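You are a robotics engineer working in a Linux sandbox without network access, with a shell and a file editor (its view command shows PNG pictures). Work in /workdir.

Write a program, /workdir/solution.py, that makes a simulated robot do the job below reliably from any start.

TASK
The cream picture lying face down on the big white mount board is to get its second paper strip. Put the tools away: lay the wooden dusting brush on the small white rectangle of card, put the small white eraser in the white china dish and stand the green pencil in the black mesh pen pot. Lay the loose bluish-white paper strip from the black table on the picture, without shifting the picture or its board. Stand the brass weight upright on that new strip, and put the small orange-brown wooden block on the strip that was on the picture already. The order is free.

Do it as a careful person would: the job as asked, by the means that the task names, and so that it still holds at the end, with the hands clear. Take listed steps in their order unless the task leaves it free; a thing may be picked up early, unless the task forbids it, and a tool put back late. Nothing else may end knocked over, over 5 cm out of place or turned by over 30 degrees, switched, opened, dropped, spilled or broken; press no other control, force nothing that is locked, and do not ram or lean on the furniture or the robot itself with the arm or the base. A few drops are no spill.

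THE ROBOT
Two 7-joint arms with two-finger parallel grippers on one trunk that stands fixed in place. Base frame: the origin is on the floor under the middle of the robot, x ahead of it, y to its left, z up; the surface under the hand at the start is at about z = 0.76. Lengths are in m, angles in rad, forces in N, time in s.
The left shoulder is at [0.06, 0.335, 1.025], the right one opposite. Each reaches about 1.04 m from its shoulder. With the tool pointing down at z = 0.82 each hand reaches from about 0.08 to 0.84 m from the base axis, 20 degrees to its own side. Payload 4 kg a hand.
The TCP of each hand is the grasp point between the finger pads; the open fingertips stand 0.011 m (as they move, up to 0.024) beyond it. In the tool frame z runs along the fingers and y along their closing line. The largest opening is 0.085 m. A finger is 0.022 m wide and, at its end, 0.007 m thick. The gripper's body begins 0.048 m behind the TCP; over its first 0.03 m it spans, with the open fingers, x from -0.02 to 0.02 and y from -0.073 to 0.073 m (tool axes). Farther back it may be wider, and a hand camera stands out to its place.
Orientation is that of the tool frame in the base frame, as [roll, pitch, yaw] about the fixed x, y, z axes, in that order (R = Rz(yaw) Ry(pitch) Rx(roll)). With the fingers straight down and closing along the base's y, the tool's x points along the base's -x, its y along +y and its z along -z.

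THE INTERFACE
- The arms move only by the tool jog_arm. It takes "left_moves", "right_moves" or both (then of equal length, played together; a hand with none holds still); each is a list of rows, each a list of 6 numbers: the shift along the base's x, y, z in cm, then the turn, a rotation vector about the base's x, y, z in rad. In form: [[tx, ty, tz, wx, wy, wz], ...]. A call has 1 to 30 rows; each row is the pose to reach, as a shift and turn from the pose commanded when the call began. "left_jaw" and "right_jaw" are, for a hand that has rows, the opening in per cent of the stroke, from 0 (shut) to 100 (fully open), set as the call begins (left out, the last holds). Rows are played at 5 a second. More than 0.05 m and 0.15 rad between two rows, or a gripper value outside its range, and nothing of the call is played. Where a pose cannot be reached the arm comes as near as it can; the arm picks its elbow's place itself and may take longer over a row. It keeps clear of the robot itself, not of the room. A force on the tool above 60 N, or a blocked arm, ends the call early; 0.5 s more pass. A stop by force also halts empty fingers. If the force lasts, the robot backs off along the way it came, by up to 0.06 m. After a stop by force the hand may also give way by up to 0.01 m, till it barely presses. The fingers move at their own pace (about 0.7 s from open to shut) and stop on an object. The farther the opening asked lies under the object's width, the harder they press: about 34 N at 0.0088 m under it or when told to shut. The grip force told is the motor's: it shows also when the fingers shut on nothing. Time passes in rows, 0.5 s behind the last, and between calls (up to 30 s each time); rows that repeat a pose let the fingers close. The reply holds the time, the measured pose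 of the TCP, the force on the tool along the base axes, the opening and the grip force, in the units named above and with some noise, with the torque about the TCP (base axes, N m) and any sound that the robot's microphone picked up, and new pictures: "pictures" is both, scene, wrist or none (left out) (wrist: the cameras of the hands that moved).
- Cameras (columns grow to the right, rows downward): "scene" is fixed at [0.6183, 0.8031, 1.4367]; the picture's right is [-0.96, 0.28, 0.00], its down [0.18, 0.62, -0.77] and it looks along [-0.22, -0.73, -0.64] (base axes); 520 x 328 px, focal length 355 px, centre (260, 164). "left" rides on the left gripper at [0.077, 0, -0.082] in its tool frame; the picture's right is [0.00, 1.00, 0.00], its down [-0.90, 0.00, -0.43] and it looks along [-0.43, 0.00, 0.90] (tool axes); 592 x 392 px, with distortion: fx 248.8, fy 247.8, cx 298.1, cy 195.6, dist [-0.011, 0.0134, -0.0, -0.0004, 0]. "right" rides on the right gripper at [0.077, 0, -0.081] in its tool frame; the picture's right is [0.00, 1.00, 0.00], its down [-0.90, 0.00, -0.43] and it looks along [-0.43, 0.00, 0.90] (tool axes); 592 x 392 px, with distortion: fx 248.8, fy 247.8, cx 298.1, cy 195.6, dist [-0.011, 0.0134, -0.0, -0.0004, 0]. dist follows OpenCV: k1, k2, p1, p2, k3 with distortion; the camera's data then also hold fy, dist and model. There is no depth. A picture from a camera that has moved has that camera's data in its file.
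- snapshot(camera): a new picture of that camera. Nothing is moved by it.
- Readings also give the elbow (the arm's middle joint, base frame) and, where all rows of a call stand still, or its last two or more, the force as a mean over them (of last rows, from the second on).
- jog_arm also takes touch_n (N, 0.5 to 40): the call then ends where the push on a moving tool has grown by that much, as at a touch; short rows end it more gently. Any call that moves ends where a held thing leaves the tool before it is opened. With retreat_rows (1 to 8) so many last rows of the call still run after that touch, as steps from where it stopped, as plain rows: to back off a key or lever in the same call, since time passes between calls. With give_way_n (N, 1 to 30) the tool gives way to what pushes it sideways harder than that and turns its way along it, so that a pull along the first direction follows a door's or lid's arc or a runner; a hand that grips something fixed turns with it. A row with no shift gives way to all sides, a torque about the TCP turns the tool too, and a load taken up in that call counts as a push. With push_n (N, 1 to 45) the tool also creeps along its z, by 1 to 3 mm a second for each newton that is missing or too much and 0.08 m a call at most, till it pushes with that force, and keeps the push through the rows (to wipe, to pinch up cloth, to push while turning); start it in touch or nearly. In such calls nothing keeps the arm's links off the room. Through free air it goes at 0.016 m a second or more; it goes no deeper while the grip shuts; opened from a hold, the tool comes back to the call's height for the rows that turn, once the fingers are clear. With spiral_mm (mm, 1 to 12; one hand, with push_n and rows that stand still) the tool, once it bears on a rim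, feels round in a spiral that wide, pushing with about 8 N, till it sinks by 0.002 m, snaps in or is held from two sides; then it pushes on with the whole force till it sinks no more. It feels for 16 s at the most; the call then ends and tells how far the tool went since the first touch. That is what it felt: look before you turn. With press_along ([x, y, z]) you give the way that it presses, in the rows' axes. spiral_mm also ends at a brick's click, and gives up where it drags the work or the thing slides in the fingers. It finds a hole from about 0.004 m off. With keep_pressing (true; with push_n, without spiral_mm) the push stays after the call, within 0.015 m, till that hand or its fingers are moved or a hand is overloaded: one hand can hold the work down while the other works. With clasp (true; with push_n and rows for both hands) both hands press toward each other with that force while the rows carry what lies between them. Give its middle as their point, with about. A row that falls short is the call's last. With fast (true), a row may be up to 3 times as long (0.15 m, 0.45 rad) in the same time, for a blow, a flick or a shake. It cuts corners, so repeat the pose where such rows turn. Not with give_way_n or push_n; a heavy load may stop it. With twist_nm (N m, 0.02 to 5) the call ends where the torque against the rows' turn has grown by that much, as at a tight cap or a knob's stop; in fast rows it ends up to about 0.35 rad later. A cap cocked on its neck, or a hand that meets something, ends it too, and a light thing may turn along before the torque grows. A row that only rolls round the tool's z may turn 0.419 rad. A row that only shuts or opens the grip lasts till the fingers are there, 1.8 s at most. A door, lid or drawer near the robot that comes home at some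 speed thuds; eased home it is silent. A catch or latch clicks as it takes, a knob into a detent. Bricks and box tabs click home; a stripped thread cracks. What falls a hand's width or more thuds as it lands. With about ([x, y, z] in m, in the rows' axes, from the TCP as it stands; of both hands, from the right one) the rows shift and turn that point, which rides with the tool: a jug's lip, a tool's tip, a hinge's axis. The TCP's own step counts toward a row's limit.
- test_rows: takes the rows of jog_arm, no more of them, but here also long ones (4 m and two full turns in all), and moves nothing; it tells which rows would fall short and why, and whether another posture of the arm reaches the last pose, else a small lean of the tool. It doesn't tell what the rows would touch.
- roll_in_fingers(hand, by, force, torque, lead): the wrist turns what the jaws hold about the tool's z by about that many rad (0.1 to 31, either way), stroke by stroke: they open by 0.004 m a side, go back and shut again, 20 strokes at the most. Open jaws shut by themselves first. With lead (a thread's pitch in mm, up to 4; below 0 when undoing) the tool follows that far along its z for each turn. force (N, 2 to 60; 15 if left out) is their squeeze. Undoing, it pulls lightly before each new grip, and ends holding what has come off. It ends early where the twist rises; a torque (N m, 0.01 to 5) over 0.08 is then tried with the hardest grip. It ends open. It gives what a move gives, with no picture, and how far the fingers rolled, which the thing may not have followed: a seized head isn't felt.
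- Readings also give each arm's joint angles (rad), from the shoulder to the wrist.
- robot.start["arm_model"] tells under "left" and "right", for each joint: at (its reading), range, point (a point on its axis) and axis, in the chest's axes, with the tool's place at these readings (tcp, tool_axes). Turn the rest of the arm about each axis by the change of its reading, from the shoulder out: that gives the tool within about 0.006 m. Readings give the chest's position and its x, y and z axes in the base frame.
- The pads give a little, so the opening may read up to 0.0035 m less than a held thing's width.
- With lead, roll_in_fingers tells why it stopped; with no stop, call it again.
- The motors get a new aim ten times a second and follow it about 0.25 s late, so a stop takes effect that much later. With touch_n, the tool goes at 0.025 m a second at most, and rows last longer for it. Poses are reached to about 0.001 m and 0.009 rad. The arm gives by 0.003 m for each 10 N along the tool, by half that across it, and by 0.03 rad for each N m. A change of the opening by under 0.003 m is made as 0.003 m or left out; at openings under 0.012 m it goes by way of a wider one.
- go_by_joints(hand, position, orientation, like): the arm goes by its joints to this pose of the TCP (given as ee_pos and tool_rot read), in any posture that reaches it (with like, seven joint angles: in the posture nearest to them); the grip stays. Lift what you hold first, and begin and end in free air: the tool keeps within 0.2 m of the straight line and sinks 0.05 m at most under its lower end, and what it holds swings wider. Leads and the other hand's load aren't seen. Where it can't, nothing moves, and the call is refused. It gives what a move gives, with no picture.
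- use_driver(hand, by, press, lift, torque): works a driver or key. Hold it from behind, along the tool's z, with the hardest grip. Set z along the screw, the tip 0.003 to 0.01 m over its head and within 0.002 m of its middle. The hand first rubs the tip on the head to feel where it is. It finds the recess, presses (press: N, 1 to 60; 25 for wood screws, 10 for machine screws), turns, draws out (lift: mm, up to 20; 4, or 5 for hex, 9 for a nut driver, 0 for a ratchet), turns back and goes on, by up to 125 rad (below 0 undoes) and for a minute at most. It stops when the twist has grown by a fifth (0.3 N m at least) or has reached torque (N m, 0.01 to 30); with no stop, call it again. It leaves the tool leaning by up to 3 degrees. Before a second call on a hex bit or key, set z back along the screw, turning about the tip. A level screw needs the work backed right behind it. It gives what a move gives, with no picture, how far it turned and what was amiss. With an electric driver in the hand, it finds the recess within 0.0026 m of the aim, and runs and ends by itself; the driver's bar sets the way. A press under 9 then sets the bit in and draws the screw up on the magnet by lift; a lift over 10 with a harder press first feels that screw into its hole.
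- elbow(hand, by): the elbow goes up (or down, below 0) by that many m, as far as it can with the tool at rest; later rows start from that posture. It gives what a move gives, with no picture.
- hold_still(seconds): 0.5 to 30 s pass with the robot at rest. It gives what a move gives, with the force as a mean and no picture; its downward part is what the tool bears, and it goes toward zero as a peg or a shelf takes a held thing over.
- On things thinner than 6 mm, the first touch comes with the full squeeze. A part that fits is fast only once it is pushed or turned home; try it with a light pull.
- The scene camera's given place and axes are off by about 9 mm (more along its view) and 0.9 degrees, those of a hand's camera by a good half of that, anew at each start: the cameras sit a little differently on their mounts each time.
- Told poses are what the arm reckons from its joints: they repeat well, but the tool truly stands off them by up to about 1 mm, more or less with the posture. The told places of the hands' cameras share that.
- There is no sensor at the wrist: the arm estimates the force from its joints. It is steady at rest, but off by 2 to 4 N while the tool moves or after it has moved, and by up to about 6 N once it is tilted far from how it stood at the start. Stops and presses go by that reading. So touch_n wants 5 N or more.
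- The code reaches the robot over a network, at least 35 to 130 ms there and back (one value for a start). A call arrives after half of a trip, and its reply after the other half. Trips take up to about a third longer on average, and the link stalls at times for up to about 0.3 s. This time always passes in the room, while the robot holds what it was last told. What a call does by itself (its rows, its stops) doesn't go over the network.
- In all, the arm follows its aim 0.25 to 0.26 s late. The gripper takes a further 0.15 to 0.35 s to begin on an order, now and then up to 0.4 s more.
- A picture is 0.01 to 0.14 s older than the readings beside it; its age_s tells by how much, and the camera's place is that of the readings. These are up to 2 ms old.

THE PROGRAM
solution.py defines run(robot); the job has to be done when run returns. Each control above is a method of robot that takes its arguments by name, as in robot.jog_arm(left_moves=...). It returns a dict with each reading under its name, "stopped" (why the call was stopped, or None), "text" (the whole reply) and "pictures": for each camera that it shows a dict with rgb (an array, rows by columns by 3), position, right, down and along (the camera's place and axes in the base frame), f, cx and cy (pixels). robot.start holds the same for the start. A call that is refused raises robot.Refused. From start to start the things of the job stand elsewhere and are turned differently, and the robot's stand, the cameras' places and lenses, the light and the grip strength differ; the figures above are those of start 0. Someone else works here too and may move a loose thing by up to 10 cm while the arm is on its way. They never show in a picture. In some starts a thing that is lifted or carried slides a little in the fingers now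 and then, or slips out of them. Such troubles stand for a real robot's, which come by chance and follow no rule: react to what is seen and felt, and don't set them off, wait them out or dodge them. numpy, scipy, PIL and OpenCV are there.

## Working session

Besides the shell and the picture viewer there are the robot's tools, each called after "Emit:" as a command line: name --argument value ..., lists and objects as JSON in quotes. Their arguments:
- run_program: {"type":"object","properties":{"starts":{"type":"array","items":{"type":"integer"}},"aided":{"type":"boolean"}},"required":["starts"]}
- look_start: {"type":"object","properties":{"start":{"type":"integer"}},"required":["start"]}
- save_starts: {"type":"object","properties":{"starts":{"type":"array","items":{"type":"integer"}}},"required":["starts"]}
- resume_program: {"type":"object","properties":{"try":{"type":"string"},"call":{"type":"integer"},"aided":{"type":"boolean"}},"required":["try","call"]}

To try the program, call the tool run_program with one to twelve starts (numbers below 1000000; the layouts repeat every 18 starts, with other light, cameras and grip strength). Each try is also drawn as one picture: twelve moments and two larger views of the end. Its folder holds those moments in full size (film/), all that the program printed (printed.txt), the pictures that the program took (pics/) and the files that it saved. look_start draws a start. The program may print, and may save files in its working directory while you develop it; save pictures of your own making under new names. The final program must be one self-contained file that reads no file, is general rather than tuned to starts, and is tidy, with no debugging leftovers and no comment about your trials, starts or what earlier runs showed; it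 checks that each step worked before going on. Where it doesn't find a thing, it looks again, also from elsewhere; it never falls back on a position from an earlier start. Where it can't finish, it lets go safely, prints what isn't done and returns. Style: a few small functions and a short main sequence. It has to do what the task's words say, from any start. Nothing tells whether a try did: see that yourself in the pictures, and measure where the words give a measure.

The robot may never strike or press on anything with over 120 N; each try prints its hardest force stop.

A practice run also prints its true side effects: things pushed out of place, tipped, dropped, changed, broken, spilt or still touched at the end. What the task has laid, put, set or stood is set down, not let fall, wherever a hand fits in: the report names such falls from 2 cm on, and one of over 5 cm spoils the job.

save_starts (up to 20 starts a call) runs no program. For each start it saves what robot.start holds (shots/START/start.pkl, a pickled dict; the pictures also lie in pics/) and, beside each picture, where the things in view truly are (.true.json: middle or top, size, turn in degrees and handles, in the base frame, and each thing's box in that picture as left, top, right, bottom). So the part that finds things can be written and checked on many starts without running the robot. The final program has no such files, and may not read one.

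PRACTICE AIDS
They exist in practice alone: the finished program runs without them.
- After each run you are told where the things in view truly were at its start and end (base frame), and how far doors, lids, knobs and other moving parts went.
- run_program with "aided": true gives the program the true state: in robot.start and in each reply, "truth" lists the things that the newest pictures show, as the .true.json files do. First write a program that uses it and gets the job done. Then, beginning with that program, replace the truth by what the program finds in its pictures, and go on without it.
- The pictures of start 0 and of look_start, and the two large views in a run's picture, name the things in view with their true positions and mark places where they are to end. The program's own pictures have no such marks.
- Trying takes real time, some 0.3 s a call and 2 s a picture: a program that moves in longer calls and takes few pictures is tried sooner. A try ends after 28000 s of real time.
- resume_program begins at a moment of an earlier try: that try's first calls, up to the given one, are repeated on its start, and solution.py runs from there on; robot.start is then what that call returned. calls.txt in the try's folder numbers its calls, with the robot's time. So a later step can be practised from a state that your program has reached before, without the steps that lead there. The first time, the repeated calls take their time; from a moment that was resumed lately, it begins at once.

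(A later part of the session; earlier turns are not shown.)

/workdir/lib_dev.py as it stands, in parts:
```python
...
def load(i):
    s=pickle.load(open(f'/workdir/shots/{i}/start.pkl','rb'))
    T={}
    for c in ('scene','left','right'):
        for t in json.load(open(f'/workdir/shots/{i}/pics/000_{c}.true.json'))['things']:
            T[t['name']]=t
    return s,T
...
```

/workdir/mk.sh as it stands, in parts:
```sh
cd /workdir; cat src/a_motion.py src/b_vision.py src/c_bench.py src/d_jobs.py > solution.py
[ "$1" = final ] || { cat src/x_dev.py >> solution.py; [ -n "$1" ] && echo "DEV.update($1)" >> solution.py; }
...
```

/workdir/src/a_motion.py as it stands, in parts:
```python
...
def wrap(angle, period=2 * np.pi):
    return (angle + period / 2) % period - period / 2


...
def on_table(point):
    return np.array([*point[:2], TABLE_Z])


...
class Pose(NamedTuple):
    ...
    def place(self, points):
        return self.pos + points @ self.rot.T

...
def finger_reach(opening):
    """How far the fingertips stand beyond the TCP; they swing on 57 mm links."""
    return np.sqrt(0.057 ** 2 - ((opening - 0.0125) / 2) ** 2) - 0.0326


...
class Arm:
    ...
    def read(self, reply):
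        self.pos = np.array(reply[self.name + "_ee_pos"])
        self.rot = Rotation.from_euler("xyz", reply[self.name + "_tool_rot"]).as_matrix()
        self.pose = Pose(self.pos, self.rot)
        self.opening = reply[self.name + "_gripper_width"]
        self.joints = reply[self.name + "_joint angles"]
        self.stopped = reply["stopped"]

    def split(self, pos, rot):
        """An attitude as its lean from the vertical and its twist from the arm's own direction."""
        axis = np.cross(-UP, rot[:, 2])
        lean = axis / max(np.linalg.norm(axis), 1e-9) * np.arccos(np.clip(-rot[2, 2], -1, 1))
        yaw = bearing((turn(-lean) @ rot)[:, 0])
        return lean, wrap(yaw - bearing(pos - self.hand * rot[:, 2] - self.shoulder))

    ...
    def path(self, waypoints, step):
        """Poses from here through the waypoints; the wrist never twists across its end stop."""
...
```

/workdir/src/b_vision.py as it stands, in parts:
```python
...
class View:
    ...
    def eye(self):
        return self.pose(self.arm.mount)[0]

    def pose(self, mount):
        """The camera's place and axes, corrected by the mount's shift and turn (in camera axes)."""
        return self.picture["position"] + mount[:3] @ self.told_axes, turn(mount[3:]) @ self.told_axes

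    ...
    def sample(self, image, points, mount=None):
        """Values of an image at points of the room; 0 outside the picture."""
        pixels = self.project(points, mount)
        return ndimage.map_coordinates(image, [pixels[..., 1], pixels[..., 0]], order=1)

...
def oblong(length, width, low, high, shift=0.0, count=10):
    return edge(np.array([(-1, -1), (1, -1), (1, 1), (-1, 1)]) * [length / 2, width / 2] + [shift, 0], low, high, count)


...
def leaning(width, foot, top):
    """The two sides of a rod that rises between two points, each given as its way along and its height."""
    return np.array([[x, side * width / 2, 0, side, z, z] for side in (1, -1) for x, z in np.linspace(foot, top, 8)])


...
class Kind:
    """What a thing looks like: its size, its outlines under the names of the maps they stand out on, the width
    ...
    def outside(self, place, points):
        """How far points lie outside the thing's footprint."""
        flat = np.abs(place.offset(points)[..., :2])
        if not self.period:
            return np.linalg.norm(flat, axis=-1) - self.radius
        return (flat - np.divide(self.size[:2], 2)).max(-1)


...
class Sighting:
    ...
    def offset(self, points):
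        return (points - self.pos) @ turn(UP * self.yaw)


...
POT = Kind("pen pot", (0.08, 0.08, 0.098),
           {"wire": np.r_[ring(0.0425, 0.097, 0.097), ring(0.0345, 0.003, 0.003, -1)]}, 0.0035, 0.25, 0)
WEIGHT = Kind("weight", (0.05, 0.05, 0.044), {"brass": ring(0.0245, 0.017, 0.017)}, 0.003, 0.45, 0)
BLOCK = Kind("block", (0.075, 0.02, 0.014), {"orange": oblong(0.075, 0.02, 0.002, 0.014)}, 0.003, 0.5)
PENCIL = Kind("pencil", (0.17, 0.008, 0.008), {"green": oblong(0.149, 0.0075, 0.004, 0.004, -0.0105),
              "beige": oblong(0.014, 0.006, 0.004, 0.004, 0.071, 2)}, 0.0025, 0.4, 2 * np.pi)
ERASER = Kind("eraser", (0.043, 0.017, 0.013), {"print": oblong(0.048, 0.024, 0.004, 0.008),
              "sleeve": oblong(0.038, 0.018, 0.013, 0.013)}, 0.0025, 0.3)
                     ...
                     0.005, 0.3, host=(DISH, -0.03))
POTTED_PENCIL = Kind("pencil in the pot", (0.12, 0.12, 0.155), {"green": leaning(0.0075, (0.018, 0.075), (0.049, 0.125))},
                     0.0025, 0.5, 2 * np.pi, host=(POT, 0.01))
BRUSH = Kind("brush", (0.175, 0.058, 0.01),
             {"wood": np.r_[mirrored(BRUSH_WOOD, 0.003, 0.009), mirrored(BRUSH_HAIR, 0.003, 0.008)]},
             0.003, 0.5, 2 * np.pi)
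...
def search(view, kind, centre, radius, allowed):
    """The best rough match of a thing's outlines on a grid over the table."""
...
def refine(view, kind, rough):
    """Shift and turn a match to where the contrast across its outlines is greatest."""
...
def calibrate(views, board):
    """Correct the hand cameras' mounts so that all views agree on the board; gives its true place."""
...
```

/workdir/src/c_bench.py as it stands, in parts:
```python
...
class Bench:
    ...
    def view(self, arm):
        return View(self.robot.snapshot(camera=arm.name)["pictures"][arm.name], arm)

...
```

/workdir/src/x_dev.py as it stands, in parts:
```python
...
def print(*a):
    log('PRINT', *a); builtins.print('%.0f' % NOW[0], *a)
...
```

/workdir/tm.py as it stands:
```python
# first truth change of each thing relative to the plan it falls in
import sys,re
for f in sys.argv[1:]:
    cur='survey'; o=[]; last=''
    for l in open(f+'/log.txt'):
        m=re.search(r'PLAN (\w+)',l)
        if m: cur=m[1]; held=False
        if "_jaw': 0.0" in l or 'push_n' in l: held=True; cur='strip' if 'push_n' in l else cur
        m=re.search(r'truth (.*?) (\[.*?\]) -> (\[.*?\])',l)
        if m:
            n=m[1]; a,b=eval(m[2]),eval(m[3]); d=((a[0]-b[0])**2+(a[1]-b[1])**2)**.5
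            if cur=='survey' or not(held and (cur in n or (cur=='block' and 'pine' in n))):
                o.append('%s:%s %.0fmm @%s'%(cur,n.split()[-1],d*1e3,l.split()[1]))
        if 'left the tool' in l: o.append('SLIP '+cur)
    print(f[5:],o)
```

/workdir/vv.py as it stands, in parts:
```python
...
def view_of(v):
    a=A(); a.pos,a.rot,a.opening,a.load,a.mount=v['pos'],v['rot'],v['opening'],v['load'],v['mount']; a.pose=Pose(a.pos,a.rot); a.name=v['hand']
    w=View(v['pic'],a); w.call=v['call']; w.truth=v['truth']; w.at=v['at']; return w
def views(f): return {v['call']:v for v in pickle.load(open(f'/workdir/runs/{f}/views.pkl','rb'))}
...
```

```bash
cd /workdir && python3 tm.py runs/025_start*; grep -h END runs/025_start*/log.txt; tail -32 runs/025_start49/log.txt | cut -c1-200; grep -n "watercolour\|picture's\|PLAN\|push_n" runs/025_start39/log.txt | cut -c1-200
```

```text
025_start36 []
025_start37 []
025_start38 []
025_start39 ['eraser:picture 2mm @#42', 'eraser:strip 2mm @#42']
025_start42 []
025_start49 []
 304.1 #150 END picture 0 board 0 old 1
 309.5 #148 END picture 0 board 0 old 1
 300.3 #148 END picture 1 board 0 old 0
 305.8 #152 END picture 2 board 0 old 2
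 341.6 #158 END picture 0 board 0 old 1
 368.4 #191 END picture 0 board 0 old 1
 335.9 #171 go_by_joints r 0 {} [0.3604, -0.37, 1.002] w0.0851 F [-1, -1, 0] q [-0.1, 0.3, 0.0, 1.7, 0.0, 1.5, 0.0] 
 335.9 #172   locate eraser in the dish moved 0.0021 score 0.57 [0.2806, -0.3617] yaw 8 err -2.4 1.3
 335.9 #172   locate dish moved 0.0012 score 0.73 [0.2769, -0.3647] yaw 0 err -1.1 0.3
 338.2 #173 go_by_joints r 0 {} [0.4019, -0.5853, 1.0254] w0.0851 F [0, 0, -1] q [-0.6, 0.3, 0.0, 1.6, 0.0, 1.3, 0.0] 
 340.9 #174 go_by_joints l 0 {} [0.4293, 0.2802, 0.9989] w0.0851 F [1, 0, 1] q [0.1, 0.2, -0.0, 1.8, 0.0, 1.2, -0.0] 
 340.9 #175   locate block moved 0.0004 score 0.77 [0.4317, 0.2799] yaw 92 err 0.7 -1.1
 340.9 #175   locate first strip moved 0.0005 score 0.71 [0.4319, 0.2805] yaw 92 err -0.1 0.5
 342.6 #176 go_by_joints l 0 {} [0.3909, 0.2536, 1.0012] w0.0851 F [0, -1, 1] q [0.2, 0.3, -0.0, 1.7, 0.0, 1.4, -0.0] 
 342.6 #177   locate second strip moved 0.0007 score 0.63 [0.353, 0.2626] yaw 91 err -0.0 -0.4
 342.6 #177   locate board moved 0.0004 score 0.67 [0.3756, 0.2684] yaw 92 err -0.4 0.4
 343.6 #178 go_by_joints l 0 {} [0.3975, 0.2517, 1.001] w0.0851 F [-1, -1, 0] q [0.2, 0.3, -0.0, 1.7, 0.0, 1.4, -0.0] 
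 343.6 #179   locate weight moved 0.0001 score 0.82 [0.3591, 0.2602] yaw 2 err 2.1 -1.8
 343.6 #179   locate second strip moved 0.0005 score 0.59 [0.3529, 0.2625] yaw 91 err -0.1 -0.5
 347.0 #180 go_by_joints l 0 {} [0.7263, 0.1649, 1.001] w0.0851 F [0, 1, 0] q [0.2, 0.8, -0.0, 0.8, 0.0, 1.4, -0.0] 
 347.0 #181   locate pencil in the pot None [0.7687, 0.1549] yaw -87 err 0.7 49.9
 347.0 #181   locate pencil moved 0.0926 score 0.41 [0.7639, 0.0715] yaw -93 err -4.1 -33.5
 347.0 #181   locate pen pot moved 0.0013 score 0.29 [0.769, 0.1191] yaw 0 err 1.0 -1.9
 347.0 #181 PLAN pencil right cost 2.15 Hold(along=0.05, width=0.0075, tips=-0.0018, cost=0.0) pitch 0.52 tilt 0.00
 350.7 #182 go_by_joints l 0 {} [0.4047, 0.5785, 1.0251] w0.0851 F [0, 0, 0] q [-0.6, 0.3, -0.0, 1.6, 0.0, 1.3, 0.0] 
 355.1 #183 go_by_joints r 0 {} [0.7472, 0.0081, 0.9443] w0.0851 F [2, -2, -1] q [0.3, 1.2, -0.1, 0.3, -0.4, 1.5, 1.2] 
 355.1 #184   locate pencil moved 0.1122 score 0.44 [0.7641, 0.1555] yaw -74 err -3.9 50.5
 355.1 #184 PRINT Trying again to stand the pencil in the pot: the pencil is not where it was.
 359.6 #185 go_by_joints r 0 {} [0.4018, -0.5844, 1.0246] w0.0851 F [0, -1, -1] q [-0.6, 0.3, 0.0, 1.6, -0.0, 1.3, 0.1] 
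 362.8 #186 go_by_joints l 0 {} [0.7273, 0.1316, 0.9641] w0.0851 F [0, -1, 0] q [0.3, 0.9, -0.0, 0.8, 0.0, 1.3, -0.0] 
 362.8 #187   locate pen pot moved 0.0012 score 0.40 [0.7693, 0.1202] yaw 0 err 1.3 -0.8
 364.0 #188 go_by_joints l 0 {} [0.7216, 0.1662, 0.9643] w0.0851 F [1, -2, 0] q [0.2, 0.8, -0.0, 0.9, 0.0, 1.2, -0.0] 
 364.0 #189   locate pencil in the pot moved 0.0322 score 0.94 [0.7677, 0.1699] yaw -86 err -0.3 64.9
 364.0 #189   locate pen pot moved 0.0015 score 0.35 [0.7682, 0.1191] yaw 0 err 0.2 -1.9
 365.4 #190 jog_arm l 1 {} [0.7216, 0.1663, 1.0003] w0.0851 F [0, -2, -1] q [0.2, 0.8, -0.0, 0.8, 0.0, 1.3, -0.0] 
 368.4 #191 go_by_joints l 0 {} [0.4048, 0.5792, 1.0245] w0.0851 F [1, -1, -1] q [-0.6, 0.3, 0.0, 1.6, -0.0, 1.3, 0.0] 
 368.4 #191 PRINT All done.
 368.4 #191 END picture 0 board 0 old 1
22:  44.4 #16 PLAN brush left cost 0.34 Hold(along=-0.035, width=0.02, tips=0.002, cost=0.0) pitch 0.00 tilt 0.00
45:  88.5 #33 PLAN eraser right cost 0.70 Hold(along=0, width=0.017, tips=0.0035, cost=0.0) pitch 0.00 tilt 0.00
57: 109.4 #42    truth watercolour picture [0.475, 0.22, 0.761] -> [0.473, 0.22, 0.761] yaw None None tilt None 0.762
58: 109.4 #42    truth picture's paper strip [0.532, 0.23, 0.762] -> [0.53, 0.23, 0.762] yaw None None tilt None 0.763
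73: 122.5 #52 PLAN block left cost 0.46 Hold(along=0, width=0.02, tips=0.004, cost=0.0) pitch 0.00 tilt 0.00
106: 166.6 #79 jog_arm l 2 {'push_n': 8} [0.4258, -0.0749, 0.7715] w0.0855 F [-2, 3, 9] q [0.8, 0.9, -0.0, 1.5, 0.0, 0.8, -0.9] 
107: 169.1 #80 jog_arm l 6 {'push_n': 8, 'left_jaw': 75.3} [0.4274, -0.0749, 0.7786] w0.0639 F [-1, 3, 7] q [0.8, 0.8, -0.0, 1.5, 0.0, 0.8, -0.9] 
133: 199.8 #94 PLAN weight left cost 0.59 Hold(along=0, width=0.05, tips=0.004, cost=0.0) pitch 0.00 tilt 0.00
156: 224.3 #111 PLAN pencil left cost 0.93 Hold(along=0.05, width=0.0075, tips=-0.0018, cost=0.0) pitch -0.13 tilt 0.00
```

```bash
cd /workdir && sed -n 45,62p runs/025_start39/log.txt | cut -c1-200; grep -n "pencil" runs/025_start49/log.txt | cut -c1-160 | tail -14; python3 vv.py 4 0.7 025_start49 181:green 184:green 189:green 025_start39 37:print
```

```text
  88.5 #33 PLAN eraser right cost 0.70 Hold(along=0, width=0.017, tips=0.0035, cost=0.0) pitch 0.00 tilt 0.00
  91.1 #34 go_by_joints l 0 {} [0.4037, 0.5767, 1.0253] w0.0852 F [0, -1, -1] q [-0.6, 0.3, 0.0, 1.6, -0.0, 1.3, 0.0] 
  95.8 #35 go_by_joints r 0 {} [0.4315, 0.1831, 0.9426] w0.0852 F [-2, 0, 0] q [0.9, 0.9, 0.0, 0.8, -0.0, 1.4, 1.4] 
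  95.8 #36   locate eraser moved 0.0035 score 0.42 [0.4304, 0.1811] yaw 135 err -0.6 -3.9
  97.6 #37 jog_arm r 5 {'right_jaw': 58.8} [0.4314, 0.1806, 0.8491] w0.0504 F [-2, 1, 1] q [0.9, 0.9, -0.0, 1.0, 0.0, 1.2, 1.4] 
  97.6 #38   locate eraser moved 0.0006 score 0.38 [0.4299, 0.1809] yaw 135 err -1.1 -4.1
  99.0 #39 jog_arm r 1 {'right_jaw': 43.5} [0.4295, 0.181, 0.8391] w0.0372 F [-2, 1, -1] q [0.9, 0.9, -0.0, 1.0, 0.0, 1.2, 1.4] 
 101.6 #40 jog_arm r 10 {'touch_n': 8} [0.4296, 0.181, 0.7893] w0.0372 F [-3, 2, 0] q [0.9, 1.0, -0.0, 1.1, 0.0, 1.1, 1.4] 
 103.0 #41 jog_arm r 1 {'right_jaw': 0.0} [0.4296, 0.1809, 0.7893] w0.0156 F [-4, 2, 0] q [0.9, 1.0, -0.0, 1.1, 0.0, 1.1, 1.4] 
 103.0 #41    truth eraser [0.431, 0.185, 0.767] -> [0.428, 0.182, 0.767] yaw 133.0 135.0 tilt 0 None
 109.4 #42 jog_arm r 28 {} [0.5312, -0.2922, 0.8403] w0.0156 F [-1, 2, 2] q [0.4, 0.7, 0.6, 1.7, -0.5, 0.9, 0.3] 
 109.4 #42    truth eraser [0.428, 0.182, 0.767] -> [0.533, -0.291, 0.818] yaw 135.0 0.0 tilt 1 None
 109.4 #42    truth watercolour picture [0.475, 0.22, 0.761] -> [0.473, 0.22, 0.761] yaw None None tilt None 0.762
 109.4 #42    truth picture's paper strip [0.532, 0.23, 0.762] -> [0.53, 0.23, 0.762] yaw None None tilt None 0.763
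 109.4 #43   locate dish moved 0.0036 score 0.52 [0.534, -0.2902] yaw 0 err 4.0 0.8
 110.2 #44 jog_arm r 1 {} [0.5335, -0.29, 0.8401] w0.0156 F [0, 2, 3] q [0.4, 0.7, 0.6, 1.7, -0.5, 0.9, 0.3] 
 110.2 #44    truth eraser [0.533, -0.291, 0.818] -> [0.535, -0.289, 0.817] yaw 0.0 0.0 tilt 1 None
 112.4 #45 jog_arm r 8 {'touch_n': 7} [0.5343, -0.291, 0.8039] w0.0156 F [-1, 1, 0] q [0.4, 0.7, 0.6, 1.7, -0.5, 0.8, 0.4] 
190: 283.5 #146   locate pencil moved 0.0024 score 0.60 [0.766, 0.413] yaw 213 err -2.0 -2.0
192: 285.3 #148   locate pencil moved 0.0007 score 0.58 [0.7664, 0.4126] yaw 213 err -1.6 -2.4
197: 295.7 #152    truth green pencil [0.768, 0.415, 0.764] -> [0.768, 0.107, 0.95] yaw -147.0 -91.0 tilt 70 None
201: 302.4 #155    truth green pencil [0.768, 0.107, 0.95] -> [0.766, 0.105, 0.95] yaw -91.0 -90.0 tilt 70 None
203: 307.0 #156    truth green pencil [0.766, 0.105, 0.95] -> [0.766, 0.104, 0.852] yaw -90.0 -89.0 tilt 70 None
205: 309.4 #157    truth green pencil [0.766, 0.104, 0.852] -> [0.767, 0.105, 0.845] yaw -89.0 -90.0 tilt 70 None
209: 311.7 #160    truth green pencil [0.767, 0.105, 0.845] -> [0.768, 0.105, 0.836] yaw -90.0 -87.0 tilt 55 None
216: 327.6 #167   locate pencil in the pot moved 0.0548 score 0.87 [0.7687, 0.1549] yaw -87 err 0.7 49.9
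236: 347.0 #181   locate pencil in the pot None [0.7687, 0.1549] yaw -87 err 0.7 49.9
237: 347.0 #181   locate pencil moved 0.0926 score 0.41 [0.7639, 0.0715] yaw -93 err -4.1 -33.5
239: 347.0 #181 PLAN pencil right cost 2.15 Hold(along=0.05, width=0.0075, tips=-0.0018, cost=0.0) pitch 0.52 tilt 0.00
242: 355.1 #184   locate pencil moved 0.1122 score 0.44 [0.7641, 0.1555] yaw -74 err -3.9 50.5
243: 355.1 #184 PRINT Trying again to stand the pencil in the pot: the pencil is not where it was.
248: 364.0 #189   locate pencil in the pot moved 0.0322 score 0.94 [0.7677, 0.1699] yaw -86 err -0.3 64.9Traceback (most recent call last):
  File "/workdir/vv.py", line 15, in <module>
    c,*maps=a.split(':'); w=view_of(V[int(c)])
                                    ~^^^^^^^^
KeyError: 37
```

```bash
cd /workdir && python3 vv.py 4 0.7 025_start49 167:green 181:green 184:green 189:green 025_start39 36:print+sleeve 38:print+sleeve
```

```text
(no output)
```

View /workdir/v/m.png

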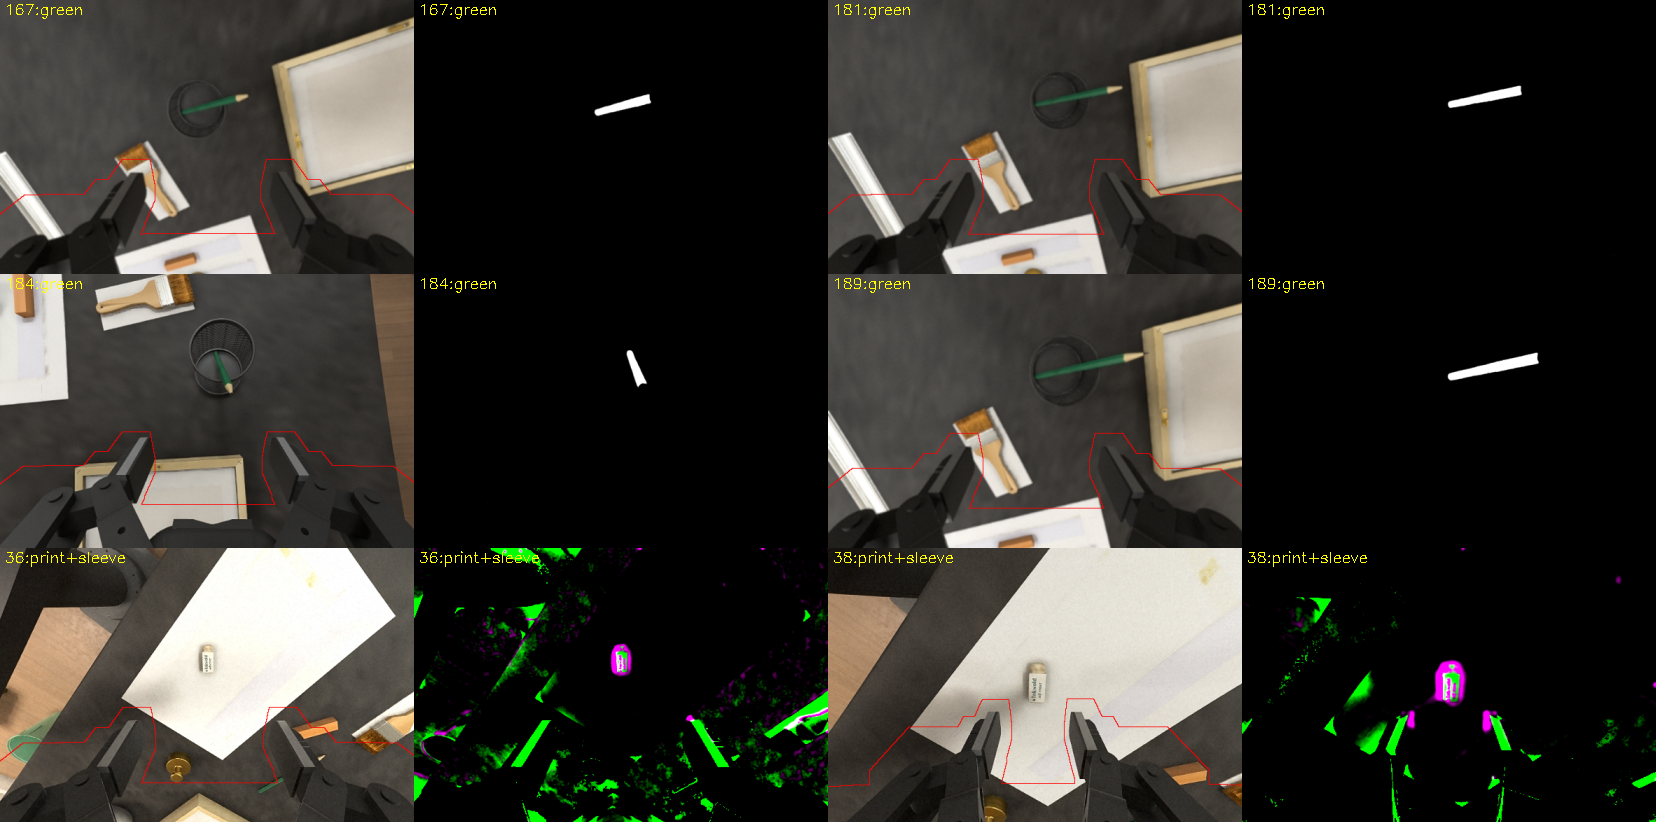

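```bash
cd /workdir && cat > tpn.py <<'E'
import sys,glob,pickle,numpy as np,os
from vv import *
if not os.path.exists('/tmp/pot.pkl'):
    seen={}; P=[]; E=[]
    for f in sorted(glob.glob('/workdir/runs/*_start*/views.pkl')):
        seen.setdefault(int(f.split('start')[1].split('/')[0]),[]).append(f.split('/')[-2])
    for s,fs in sorted(seen.items()):
      for f in fs[-2:]:
        try: V=views(f)
        except Exception: continue
        n=0; m=0
        for c,v in V.items():
            t=v['truth']
            if v['load']: continue
            if 'pen pot' in v['at'] and 'green pencil' in t and t['green pencil']['centre'][2]>0.8 and n<5:
                d=v['at']['pen pot'][0]+[0,0,0.1]; w=view_of(v)
                if np.linalg.norm(w.eye-d)<0.4 and w.sample(w.clear,d[None]+np.array([[.03,0,0],[-.03,0,0],[0,.03,0],[0,-.03,0]])).min()>0.99: P.append((f,c,v)); n+=1
            if 'eraser' in v['at'] and 'eraser' in t and abs(t['eraser']['centre'][2]-0.767)<0.002 and m<4:
                d=np.array(t['eraser']['centre'])
                if np.linalg.norm((v['pos']-d)[:2])<0.04: E.append((f,c,v)); m+=1
    pickle.dump(P,open('/tmp/pot.pkl','wb')); pickle.dump(E,open('/tmp/era.pkl','wb')); print(len(P),len(E))
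P=pickle.load(open('/tmp/pot.pkl','rb'))
for wd in (0.0075,0.009,0.0105):
  for margin in (0.01,-0.025):
    k=Kind('p',POTTED_PENCIL.size,{'green':leaning(wd,(0.018,0.075),(0.049,0.125))},0.0025,0.5,2*np.pi)
    R=[]
    for f,c,v in P:
        w=view_of(v); pot=Sighting(*v['at']['pen pot'])
        s=refine(w,k,search(w,k,pot.pos,0.06,lambda X:POT.outside(pot,X)<margin))
        R.append((s.score,np.linalg.norm(s.pos-pot.pos)))
    R=np.array(R); print(wd,margin,'score',np.sort(R[:,0])[:6].round(2),np.median(R[:,0]).round(2),'dist',np.sort(R[:,1])[-6:].round(3),np.median(R[:,1]).round(3))
E
time python3 tpn.py
```

```text
Still running in the background as job /tmp/bash_jobs.1000/9d48b55873c5 (pid 5772).
```

```bash
cat /tmp/bash_jobs.1000/9d48b55873c5/stdout /tmp/bash_jobs.1000/9d48b55873c5/stderr
```

```text
141 86
0.0075 0.01 score [0.2  0.22 0.24 0.25 0.25 0.26] 0.85 dist [0.059 0.061 0.065 0.066 0.069 0.088] 0.041
0.0075 -0.025 score [0.14 0.16 0.17 0.18 0.18 0.18] 0.76 dist [0.04  0.04  0.041 0.041 0.042 0.05 ] 0.017
0.009 0.01 score [0.23 0.26 0.27 0.29 0.29 0.3 ] 0.91 dist [0.057 0.059 0.06  0.06  0.06  0.088] 0.036
0.009 -0.025 score [0.17 0.19 0.2  0.2  0.21 0.21] 0.88 dist [0.031 0.031 0.033 0.036 0.036 0.046] 0.015
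0.0105 0.01 score [0.27 0.3  0.31 0.31 0.33 0.33] 0.94 dist [0.053 0.053 0.053 0.057 0.059 0.086] 0.032
0.0105 -0.025 score [0.19 0.21 0.22 0.23 0.23 0.23] 0.92 dist [0.036 0.036 0.037 0.037 0.037 0.049] 0.01

real	12m30.274s
user	12m5.861s
sys	0m1.908s
```

```bash
cd /workdir && cat > tpn2.py <<'E'
import sys,glob,pickle,numpy as np,os
cv=__import__('cv2'); cv.setNumThreads(1)
from vv import *
P=pickle.load(open('/tmp/pot.pkl','rb'))
P=[p for p in P if int(p[0][:3])>=13]
W=[(f,c,view_of(v),v) for f,c,v in P[::2]]
print(len(W))
for wd,foot in eval(sys.argv[1]):
    k=Kind('p',POTTED_PENCIL.size,{'green':leaning(wd,foot,(0.049,0.125))},0.0025,0.5,2*np.pi)
    R=[]
    for f,c,w,v in W:
        pot=Sighting(*v['at']['pen pot'])
        s=refine(w,k,search(w,k,pot.pos,0.05,lambda X:POT.outside(pot,X)<0))
        d=w.eye-pot.pos
        R.append((round(s.score,2),round(np.linalg.norm(s.pos-pot.pos),3),f[9:]+':%d'%c,round(np.degrees(np.arctan2(np.hypot(*d[:2]),d[2])))))
    print(wd,foot,'med',np.median([r[0] for r in R]).round(2),np.median([r[1] for r in R]),'\n  low',[(float(r[0]),r[2],r[3]) for r in sorted(R)[:8]],'\n  far',[(float(r[1]),r[2],r[3]) for r in sorted(R,key=lambda r:-r[1])[:6]],flush=True)
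E
(OMP_NUM_THREADS=1 python3 tpn2.py "[(0.0095,(-0.018,0.025))]" > v/o1.txt &  OMP_NUM_THREADS=1 python3 tpn2.py "[(0.0095,(-0.007,0.04))]" > v/o2.txt; wait); cat v/o1.txt v/o2.txt
```

```text
64
0.0095 (-0.018, 0.025) med 0.83 0.017 
  low [(0.15000000596046448, '42:126', 43), (0.1599999964237213, '11:116', 43), (0.18000000715255737, '7:125', 43), (0.1899999976158142, '9:158', 41), (0.2199999988079071, '50:120', 43), (0.23000000417232513, '18:118', 39), (0.23999999463558197, '36:122', 38), (0.23999999463558197, '49:164', 44)] 
  far [(0.044, '7:125', 43), (0.044, '11:116', 43), (0.04, '39:121', 43), (0.04, '47:134', 35), (0.039, '13:231', 43), (0.039, '15:176', 44)]
64
0.0095 (-0.007, 0.04) med 0.89 0.026 
  low [(0.18000000715255737, '11:116', 43), (0.1899999976158142, '7:125', 43), (0.20000000298023224, '42:126', 43), (0.23000000417232513, '9:158', 41), (0.25999999046325684, '18:118', 39), (0.27000001072883606, '36:122', 38), (0.2800000011920929, '49:164', 44), (0.28999999165534973, '38:120', 44)] 
  far [(0.051, '50:120', 43), (0.045, '39:121', 43), (0.045, '49:164', 44), (0.044, '15:176', 44), (0.043, '42:126', 43), (0.041, '13:231', 43)]
```

```bash
cd /workdir && sed -i 's/^W=.*/W=[(f,c,view_of(v),v) for f,c,v in P if np.hypot(*(v["pic"]["position"]-v["at"]["pen pot"][0])[:2])<0.17]/' tpn2.py && (OMP_NUM_THREADS=1 python3 tpn2.py "[(0.0095,(-0.018,0.025))]" > v/o1.txt &  OMP_NUM_THREADS=1 python3 tpn2.py "[(0.0105,(-0.025,0.015))]" > v/o2.txt; wait); cat v/o1.txt v/o2.txt
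```

```text
59
0.0095 (-0.018, 0.025) med 0.9 0.012 
  low [(0.7300000190734863, '39:136', 18), (0.8199999928474426, '49:206', 9), (0.8199999928474426, '53:146', 5), (0.8299999833106995, '7:138', 5), (0.8299999833106995, '44:164', 13), (0.8299999833106995, '11:143', 12), (0.8600000143051147, '11:129', 6), (0.8600000143051147, '39:151', 5)] 
  far [(0.018, '15:198', 12), (0.018, '21:141', 12), (0.018, '53:146', 5), (0.017, '13:160', 6), (0.017, '21:127', 5), (0.017, '39:133', 5)]
59
0.0105 (-0.025, 0.015) med 0.92 0.007 
  low [(0.7599999904632568, '39:136', 18), (0.8100000023841858, '21:127', 5), (0.8600000143051147, '21:141', 12), (0.8600000143051147, '49:206', 9), (0.8700000047683716, '7:138', 5), (0.8899999856948853, '11:129', 6), (0.8899999856948853, '39:133', 5), (0.8999999761581421, '11:143', 12)] 
  far [(0.02, '21:127', 5), (0.013, '42:169', 5), (0.011, '42:236', 5), (0.011, '44:150', 6), (0.011, '44:164', 13), (0.011, '50:132', 5)]
```

```bash
cd /workdir && cat > ter.py <<'E'
import sys,pickle,numpy as np
from vv import *
E=pickle.load(open('/tmp/era.pkl','rb'))
W=[(f,c,view_of(v),v) for f,c,v in E]
def mk(parts,gr=0.0025): return Kind('e',ERASER.size,parts,gr,0.3)
K={'cur':ERASER,
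 'print':mk({'print':oblong(0.048,0.024,0.004,0.008)}),
 'sleeve':mk({'sleeve':oblong(0.038,0.018,0.013,0.013)}),
 'detail':mk({'detail':oblong(0.05,0.028,0.008,0.008)},0.005),
 'det3':mk({'detail':oblong(0.052,0.028,0.008,0.008)},0.0025),
 'all':mk({**ERASER.parts,'detail':oblong(0.052,0.028,0.008,0.008)}),
}
for n,k in K.items():
    R=[]
    for f,c,w,v in W:
        t=v['truth']['eraser']; T=Sighting(on_table(t['centre']),np.radians(t['yaw']))
        s=refine(w,k,Sighting(*v['at']['eraser']))
        e=T.offset(s.pos)*1e3
        R.append((e[0],e[1],np.degrees(wrap(s.yaw-T.yaw,np.pi)),s.score,w.eye[2]-.76))
    R=np.array(R)
    for lab,m in (('high',R[:,4]>0.2),('low',R[:,4]<0.2)):
        r=R[m]; print(n,lab,len(r),'along %.1f+-%.1f across %.1f+-%.1f max %.1f yaw %.1f+-%.1f score min %.2f med %.2f'%(r[:,0].mean(),r[:,0].std(),r[:,1].mean(),r[:,1].std(),abs(r[:,1]).max(),r[:,2].mean(),r[:,2].std(),r[:,3].min(),np.median(r[:,3])))
E
python3 ter.py
```

```text
cur high 45 along -3.4+-2.0 across 0.0+-2.3 max 9.1 yaw -3.7+-17.3 score min 0.30 med 0.47
cur low 41 along -2.6+-1.8 across 0.3+-1.7 max 4.4 yaw -0.3+-1.4 score min 0.31 med 0.44
print high 45 along -2.4+-3.3 across -0.9+-2.8 max 8.1 yaw 5.0+-17.4 score min 0.18 med 0.46
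print low 41 along -1.9+-1.8 across -0.7+-2.8 max 7.0 yaw 0.8+-3.6 score min 0.12 med 0.44
sleeve high 45 along -4.0+-2.3 across 0.1+-2.3 max 9.2 yaw -3.9+-17.0 score min 0.39 med 0.51
sleeve low 41 along -3.1+-2.8 across 0.4+-1.7 max 4.3 yaw -0.4+-1.5 score min 0.33 med 0.50
detail high 45 along -1.3+-2.4 across 0.0+-3.9 max 11.2 yaw -4.0+-17.6 score min 0.34 med 0.51
detail low 41 along -1.7+-1.9 across 0.3+-3.2 max 6.7 yaw -0.8+-4.2 score min 0.52 med 0.60
det3 high 45 along -2.2+-4.0 across 0.0+-4.1 max 10.1 yaw -3.1+-17.8 score min 0.20 med 0.32
det3 low 41 along -1.0+-2.3 across 0.1+-3.0 max 6.5 yaw -1.2+-5.9 score min 0.30 med 0.40
all high 45 along -3.2+-2.1 across -0.3+-2.8 max 9.1 yaw -3.3+-18.0 score min 0.28 med 0.39
all low 41 along -2.3+-1.6 across 0.1+-2.2 max 5.8 yaw -0.3+-2.6 score min 0.30 med 0.40
```

```bash
cd /workdir && python3 - <<'E'
p='src/b_vision.py'; s=open(p).read()
s=s.replace('''POTTED_PENCIL = Kind("pencil in the pot", (0.12, 0.12, 0.155), {"green": leaning(0.0075, (0.018, 0.075), (0.049, 0.125))},
                     0.0025, 0.5, 2 * np.pi, host=(POT, 0.01))''','''POTTED_PENCIL = Kind("pencil in the pot", (0.12, 0.12, 0.155),
                     {"green": leaning(0.0105, (-0.025, 0.015), (0.049, 0.125))}, 0.0025, 0.5, 2 * np.pi, (POT, 0))''')
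open(p,'w').write(s)
E
cat > ter2.py <<'E'
import sys,pickle,numpy as np
from vv import *
E=pickle.load(open('/tmp/era.pkl','rb'))
prev=None
for f,c,v in E:
    w=view_of(v)
    t=v['truth']['eraser']; T=Sighting(on_table(t['centre']),np.radians(t['yaw']))
    s=refine(w,ERASER,Sighting(*v['at']['eraser']))
    e=((s.pos-T.pos)@v['rot'])*1e3
    if w.eye[2]>0.96: prev=e; continue
    ys=np.linspace(-.04,.04,321); o=[]
    for back in (0.003,0.006,0.009):
        P=v['pos']+np.c_[0*ys+0.004,ys,0*ys+finger_reach(v['opening'])-back]@v['rot'].T
        g=w.sample(w.grey,P); mid=g[120:200].mean(); d=g<0.6*mid
        l=np.where(d[:160])[0]; r=np.where(d[160:])[0]
        o.append((ys[l.max()]+ys[160+r.min()])/2*1e3 if len(l) and len(r) and mid>120 else np.nan)
    print(f[4:],c,v['hand'][0],'high %.1f low %.1f'%(prev[1] if prev is not None else 0,e[1]),'fingers',np.round(o,1),'mount',(v['mount']*1e3).round(1))
E
python3 ter2.py
```

```text
start0 21 r high 0.2 low 0.8 fingers [0.8 0.9 1. ] mount [ 2.4  4.  -2.6 -6.   5.9  3.2]
start1 20 l high 1.7 low 1.6 fingers [0.5 0.5 0.5] mount [  2.3   1.6  -0.8  -0.5   2.8 -11.3]
start2 20 l high 1.0 low 1.6 fingers [2.3 2.4 2.4] mount [ 4.  -2.7  4.6  1.6 15.4  9.1]
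start3 21 r high 0.2 low 0.6 fingers [1.9 2.  2.3] mount [ 7.7  1.7  9.9 -4.4 -7.7  1.8]
start4 55 r high -0.5 low -1.4 fingers [-1.8 -1.6 -1.1] mount [ -1.   -0.5   0.  -15.4   1.3   2. ]
start4 38 r high -1.2 low -1.8 fingers [-2.3 -2.3 -1.4] mount [ -2.   -0.7  -0.4 -14.4  -0.8   1.4]
start5 21 r high -0.5 low -0.2 fingers [0.5 0.5 0.4] mount [ 0.2 -5.5 -3.5  8.7 -7.5 -6.4]
start6 21 r high 0.3 low 0.1 fingers [-0.9 -0.1  1.5] mount [-3.3 -6.  -9.9  6.  -8.5 -6. ]
start7 20 l high 1.7 low 2.2 fingers [1.5 1.5 1.6] mount [ 0.4 -7.9  2.3 -0.4  4.9  0. ]
start8 21 r high -0.1 low 0.8 fingers [-0.1 -0.3 -0.4] mount [-5.2 -5.1  1.5  8.7 -1.5 -4.7]
start9 21 r high 0.1 low 0.7 fingers [0.6 0.6 0.6] mount [-0.1  5.1  9.1  1.   4.   0.6]
start10 20 l high 1.1 low 1.1 fingers [0.4 0.5 0.5] mount [ 0.8 -2.4 -5.2 11.1 -3.2  6.3]
start11 21 r high -1.4 low -1.7 fingers [-1.1 -1.  -0.9] mount [ 1.4 -2.7  2.  -1.3  8.2 -5.4]
start12 21 r high 1.9 low 1.3 fingers [2.3 2.4 2.5] mount [ 4.1  2.5  2.3  0.4  4.  -9.8]
start12 38 r high 1.5 low 1.4 fingers [2.5 2.5 2.8] mount [ 4.4  2.9  2.3 -0.3  4.4 -9.8]
start12 56 r high 2.1 low 2.0 fingers [nan nan nan] mount [ 4.4  2.9  2.3 -0.3  4.4 -9.8]
start13 21 r high 0.4 low 0.3 fingers [0.  0.  0.1] mount [ 2.  -3.4 11.4 -0.2  6.8 -9.2]
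start13 56 r high 0.0 low 0.2 fingers [0.  0.1 0.1] mount [ 2.  -3.6 11.6  0.4  6.8 -9. ]
start14 20 l high -1.9 low -1.3 fingers [-0.4 -0.3 -0.3] mount [  1.5   3.8   1.4 -11.7  -0.3   0.9]
start15 20 l high 1.1 low 0.9 fingers [2.  1.2 0.9] mount [ -0.    3.8   0.3  -2.5  -2.4 -11.2]
start15 37 l high 1.1 low 0.9 fingers [0.4 0.4 0.4] mount [  0.3   3.    0.3  -0.9  -1.5 -12.1]
start16 38 r high 0.3 low 0.0 fingers [-0.9 -0.9 -0.8] mount [-0.   1.6 -3.2 -3.4 -2.2 10. ]
start16 38 r high 0.1 low 0.4 fingers [-0.6 -0.4 -0.4] mount [ 0.1  2.  -2.9 -3.7 -2.5  9.9]
start18 38 r high 0.9 low 0.6 fingers [0.4 0.4 0.4] mount [-0.2  3.5  2.9 -8.9 -3.8  2.8]
start19 38 r high 0.7 low 1.3 fingers [0.9 0.8 0.6] mount [ -3.6  -6.5 -13.7  -2.   -7.2  -0.9]
start20 37 l high -3.6 low -4.4 fingers [-4.6 -4.6 -4.6] mount [ -6.    1.9  10.1  -7.   -7.6 -11.7]
start20 37 l high -2.9 low -3.9 fingers [-3.6 -3.6 -3.8] mount [ -5.2   2.5  10.7  -8.9  -5.9 -10.5]
start21 38 r high 1.1 low 0.8 fingers [1.  1.  0.8] mount [-3.5  5.2 -1.9  1.6 -6.7  3.6]
start23 39 r high -0.7 low -0.6 fingers [0.4 0.4 0.4] mount [ 4.1 -0.  -1.3 -3.2  8.2 -0.6]
start36 38 r high 1.0 low 2.0 fingers [3.  3.  3.1] mount [ 5.6 -3.7 -4.8  3.1  6.7 -3.4]
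start37 38 r high 1.1 low 1.0 fingers [0.8 0.9 0.9] mount [ 5.2  3.  -4.4  0.3  0.8 -7.8]
start38 37 l high 1.6 low 1.9 fingers [2.4 2.1 2. ] mount [-2.3  2.4 -9.7  1.   8.   4.7]
start39 38 r high -3.1 low -3.7 fingers [-3.1 -3.3 -3.3] mount [-2.2 -2.7 -3.6 -0.2 -9.3  2.1]
start42 39 r high 1.7 low 1.8 fingers [1.1 1.  1.3] mount [ 1.9  7.8  1.2 -6.9  0.3  4.5]
start42 38 r high 1.8 low 1.7 fingers [1.1 1.1 1.4] mount [ 1.9  8.   1.9 -7.4 -0.6  4.4]
start44 38 r high 0.5 low 0.9 fingers [1.5 1.5 1.7] mount [ 4.6  1.2 -1.   8.5 -3.9 -1.8]
start47 38 r high -0.7 low 0.1 fingers [0.5 0.5 0.6] mount [  0.6   5.6  -1.9 -10.7  -7.3   9.2]
start49 70 r high -2.3 low -2.8 fingers [ nan -3.5 -3.5] mount [ -5.5   9.9 -13.8 -13.3   1.9  -5.9]
start49 70 r high -2.2 low -2.9 fingers [-3.9 -4.  -4. ] mount [ -5.4   9.7 -13.9 -12.8   2.1  -5.6]
start50 37 l high 0.7 low 1.2 fingers [0.8 0.9 0.9] mount [ 0.6  2.5 -9.7 -6.2  0.9 -6.5]
start53 38 r high 0.5 low 0.2 fingers [-0.3 -0.3 -0.1] mount [ 1.3 -1.4 -0.1  4.2 -3.7  3.6]
```

```bash
cd /workdir && cat > ter3.py <<'E'
import sys,pickle,numpy as np
from vv import *
E=pickle.load(open('/tmp/era.pkl','rb'))
R=[]
for f,c,v in E:
    if v['pic']['position'][2]>0.96 or int(f[:3])<16: continue
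    V=views(f); arms={}
    def mk(v):
        w=view_of(v); w.arm=arms.setdefault(v['hand'],w.arm); w.arm.mount=np.zeros(6); return w
    sv=[mk(x) for k,x in V.items() if k<=16]; w=mk(v)
    t=v['truth']['eraser']; T=Sighting(on_table(t['centre']),np.radians(t['yaw']))
    o=[]
    for use in (sv,sv+[w]):
        for a in arms.values(): a.mount=np.zeros(6)
        b=calibrate(use,Sighting(*v['at']['board']))
        s=refine(w,ERASER,Sighting(*v['at']['eraser']))
        o+=list(((s.pos-T.pos)@v['rot'])[:2]*1e3)
    R.append(o); print(f[4:],c,v['hand'][0],np.round(o,1),(w.arm.mount*1e3).round(1),flush=True)
print(np.std(R,0),np.abs(R).max(0))
E
python3 ter3.py
```

```text
start4 55 r [-2.2  0.  -2.  -0.3] [ 1.1 -4.9  0.1 -6.5  6.2  4.4]
start4 38 r [-2.1  0.3 -1.8  0. ] [ 1.2 -5.2  0.1 -5.5  7.6  4.7]
start12 38 r [2.3 1.  2.4 1.4] [ 4.4  1.5  2.3  1.5  4.9 -7.4]
start12 56 r [6.6 1.6 6.9 1.9] [ 4.3  0.9  1.9  3.1  4.3 -7.5]
start13 56 r [-2.2 -0.2 -3.2  0.6] [ 2.6 -4.1 11.6  0.5  8.1 -7.3]
start15 37 l [ 4.1  1.3  4.6 -0.8] [-2.6  2.  -0.2 -0.8 -8.5 -2.4]
start16 38 r [-2.3  0.9 -2.9 -0.2] [-0.2  1.7 -2.5 -4.6 -1.8 11.8]
start16 38 r [-2.1  1.7 -2.7  0.1] [-0.1  1.8 -1.9 -3.1 -1.5 10.6]
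start18 38 r [-0.4  1.2  0.2  0.9] [-0.1 -1.   3.1  0.3 -4.7  3.3]
start19 38 r [2.7 2.2 2.4 1. ] [ -4.3  -6.9 -13.6  -1.5  -8.8  -0.6]
start20 37 l [ 1.5 -1.8  1.6 -1.2] [-1.1  2.5  7.7 -8.6  3.3 -6. ]
start20 37 l [ 1.8 -2.1  1.7 -1.6] [-1.6  2.2  7.4 -8.4  2.  -6.3]
start21 38 r [-3.6  0.3 -2.9  0.4] [-4.   3.  -2.   6.3 -7.1  3.9]
start23 39 r [-3.4  0.3 -3.7 -1.2] [ 2.9 -1.4 -2.1 -0.7  5.1  5.2]
start36 38 r [-0.5  1.2  0.5 -0.6] [ 1.4 -5.1 -5.3  6.6 -2.5 -4.2]
start37 38 r [3.1 3.  3.9 0.5] [ 3.7  0.5 -5.6  7.2 -4.6 -0.5]
start38 37 l [1.3 0.4 2.1 0.9] [-4.1  1.5 -8.2  2.6  3.7  5.1]
start39 38 r [-2.4 -2.4 -4.9 -1.8] [  1.1   1.8  -1.8 -12.1  -1.8   5.3]
start42 39 r [2.5 2.4 3.2 2. ] [ 2.3  4.6  1.  -0.9  1.6  6.2]
start42 38 r [2.  1.7 2.9 1.7] [ 2.1  4.7  1.3 -0.3  0.5  5. ]
start44 38 r [-3.9  2.1 -2.4  1. ] [ 4.1  0.9 -1.4  8.6 -7.6  4.1]
start47 38 r [ 1.6 -0.8  2.2 -0.7] [-0.3  1.4 -2.3 -1.5 -8.2  9.2]
start49 70 r [-0.6 -0.2 -1.8  2. ] [  2.4   2.9 -12.4  -1.6  17.7   1.1]
start49 70 r [-0.4 -0.6 -2.1  2. ] [  2.7   3.7 -12.4  -3.3  18.5   1.2]
start50 37 l [0.5 0.4 0.4 0.5] [-0.6  2.7 -9.8 -6.3 -1.3 -8.4]
start53 38 r [4.2 0.4 3.5 1. ] [ 2.7 -1.8  0.5  3.1 -0.6  4. ]
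[2.68350589 1.33048558 2.99173112 1.11788363] [6.56132149 3.03746974 6.94584363 2.0217263 ]
```

```bash
cd /workdir && cat >> src/b_vision.py <<'E'


def true_to_fingers(view, near=0.12, far=0.38):
    """Where paper shows between the fingertips, centre the camera's mount on that gap, leaving far views as they are."""
    arm = view.arm
    across = np.linspace(-1, 1, 201) * (arm.opening / 2 + 0.008)
    line = np.outer(across, [0, 1, 0]) + [0.004, 0, finger_reach(arm.opening) - 0.006]
    grey = view.sample(view.grey, arm.pose.place(line))
    stretches, _ = ndimage.label(grey > 0.6 * grey[100])
    gap = across[stretches == stretches[100]]
    if grey[100] > 120 and abs(np.ptp(gap) + 0.002 - arm.opening) < 0.003:
        arm.mount = arm.mount + gap.mean() / (near - far) * np.array([far, 0, 0, 0, 1, 0])
E
cat > ter4.py <<'E'
import sys,pickle,numpy as np,glob
from vv import *
R={}
seen={}
for f in sorted(glob.glob('/workdir/runs/02*_start*/views.pkl')): seen[int(f.split('start')[1].split('/')[0])]=f.split('/')[-2]
for s,f in sorted(seen.items()):
  V=views(f)
  for c,v in V.items():
    if v['load'] or v['pos'][2]>0.88 or c<17: continue
    w=view_of(v); arm=w.arm
    across = np.linspace(-1, 1, 201) * (arm.opening / 2 + 0.008)
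    grey = w.sample(w.grey, arm.pose.place(np.outer(across, [0, 1, 0]) + [0.004, 0, finger_reach(arm.opening) - 0.006]))
    st,_=ndimage.label(grey > 0.6 * grey[100]); gap=across[st==st[100]]
    line='%s %d %s open %.0f grey %.0f gap-open %.1f off %.1f'%(f[9:],c,v['hand'][0],arm.opening*1e3,grey[100],(np.ptp(gap)-arm.opening)*1e3,gap.mean()*1e3)
    if grey[100]<120: continue
    for k,n in ((ERASER,'eraser'),(BRUSH,'flat dusting brush'),(BLOCK,'pine offcut'),(WEIGHT,'brass paper weight'),(PENCIL,'green pencil')):
        t=v['truth'].get(n)
        if not t or k.name not in v['at'] or np.linalg.norm((v['pos']-t['centre'])[:2])>0.045: continue
        o=[]
        for i in range(2):
            if i: true_to_fingers(w)
            o.append(((refine(w,k,Sighting(*v['at'][k.name])).pos-on_table(t['centre']))@v['rot'])[1]*1e3)
        R.setdefault(n,[]).append(o); line+=' | %s %.1f -> %.1f'%(k.name,*o); break
    print(line)
for n,r in R.items(): print(n,len(r),np.sqrt(np.mean(np.square(r),0)).round(2),np.abs(r).max(0).round(2))
E
python3 ter4.py
```

```text
4 38 r open 50 grey 179 gap-open -2.2 off -2.1 | eraser -1.8 -> -0.2
16 20 l open 50 grey 146 gap-open -37.1 off -0.3 | brush 1.3 -> 1.3
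16 38 r open 50 grey 207 gap-open -2.9 off -0.5 | eraser 0.4 -> 0.8
20 20 l open 50 grey 140 gap-open -39.4 off -2.8 | brush -2.9 -> -2.9
20 37 l open 50 grey 234 gap-open -4.6 off -3.6 | eraser -3.9 -> -1.0
23 39 r open 50 grey 222 gap-open -3.3 off 0.3 | eraser -0.6 -> -0.8
36 38 r open 50 grey 224 gap-open -3.1 off 3.0 | eraser 2.0 -> -0.3
36 57 l open 50 grey 129 gap-open -37.9 off -2.3 | block -0.7 -> -0.7
37 20 l open 50 grey 147 gap-open -38.1 off 1.8 | brush 0.7 -> 0.7
37 38 r open 50 grey 205 gap-open -2.9 off 0.8 | eraser 1.0 -> 0.4
38 37 l open 50 grey 223 gap-open -1.1 off 2.3 | eraser 1.9 -> 0.2
39 38 r open 50 grey 206 gap-open -2.6 off -3.3 | eraser -3.7 -> -1.1
42 38 r open 50 grey 201 gap-open -2.9 off 1.2 | eraser 1.7 -> 0.8
44 20 l open 50 grey 142 gap-open -39.1 off 1.0 | brush 1.4 -> 1.4
44 38 r open 50 grey 198 gap-open -3.6 off 1.5 | eraser 0.9 -> -0.3
44 97 l open 71 grey 216 gap-open -21.7 off 9.7 | weight 1.0 -> 1.0
44 113 l open 70 grey 206 gap-open -3.7 off 1.3 | weight 1.1 -> 0.1
47 20 l open 51 grey 162 gap-open -39.9 off -2.0 | brush 0.3 -> 0.3
47 38 r open 51 grey 209 gap-open -2.6 off 0.7 | eraser 0.1 -> -0.4
47 113 l open 50 grey 242 gap-open -2.5 off -0.3
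49 70 r open 50 grey 178 gap-open -0.9 off -3.8 | eraser -2.9 -> -0.1
50 37 l open 50 grey 253 gap-open -2.9 off 0.8 | eraser 1.2 -> 0.6
53 20 l open 50 grey 154 gap-open -36.9 off -1.8 | brush -0.0 -> -0.0
53 38 r open 50 grey 161 gap-open -1.8 off -0.3 | eraser 0.2 -> 0.4
eraser 14 [1.98 0.61] [3.93 1.1 ]
flat dusting brush 6 [1.47 1.47] [2.94 2.94]
pine offcut 1 [0.74 0.74] [0.74 0.74]
brass paper weight 2 [1.08 0.74] [1.12 1.04]
```

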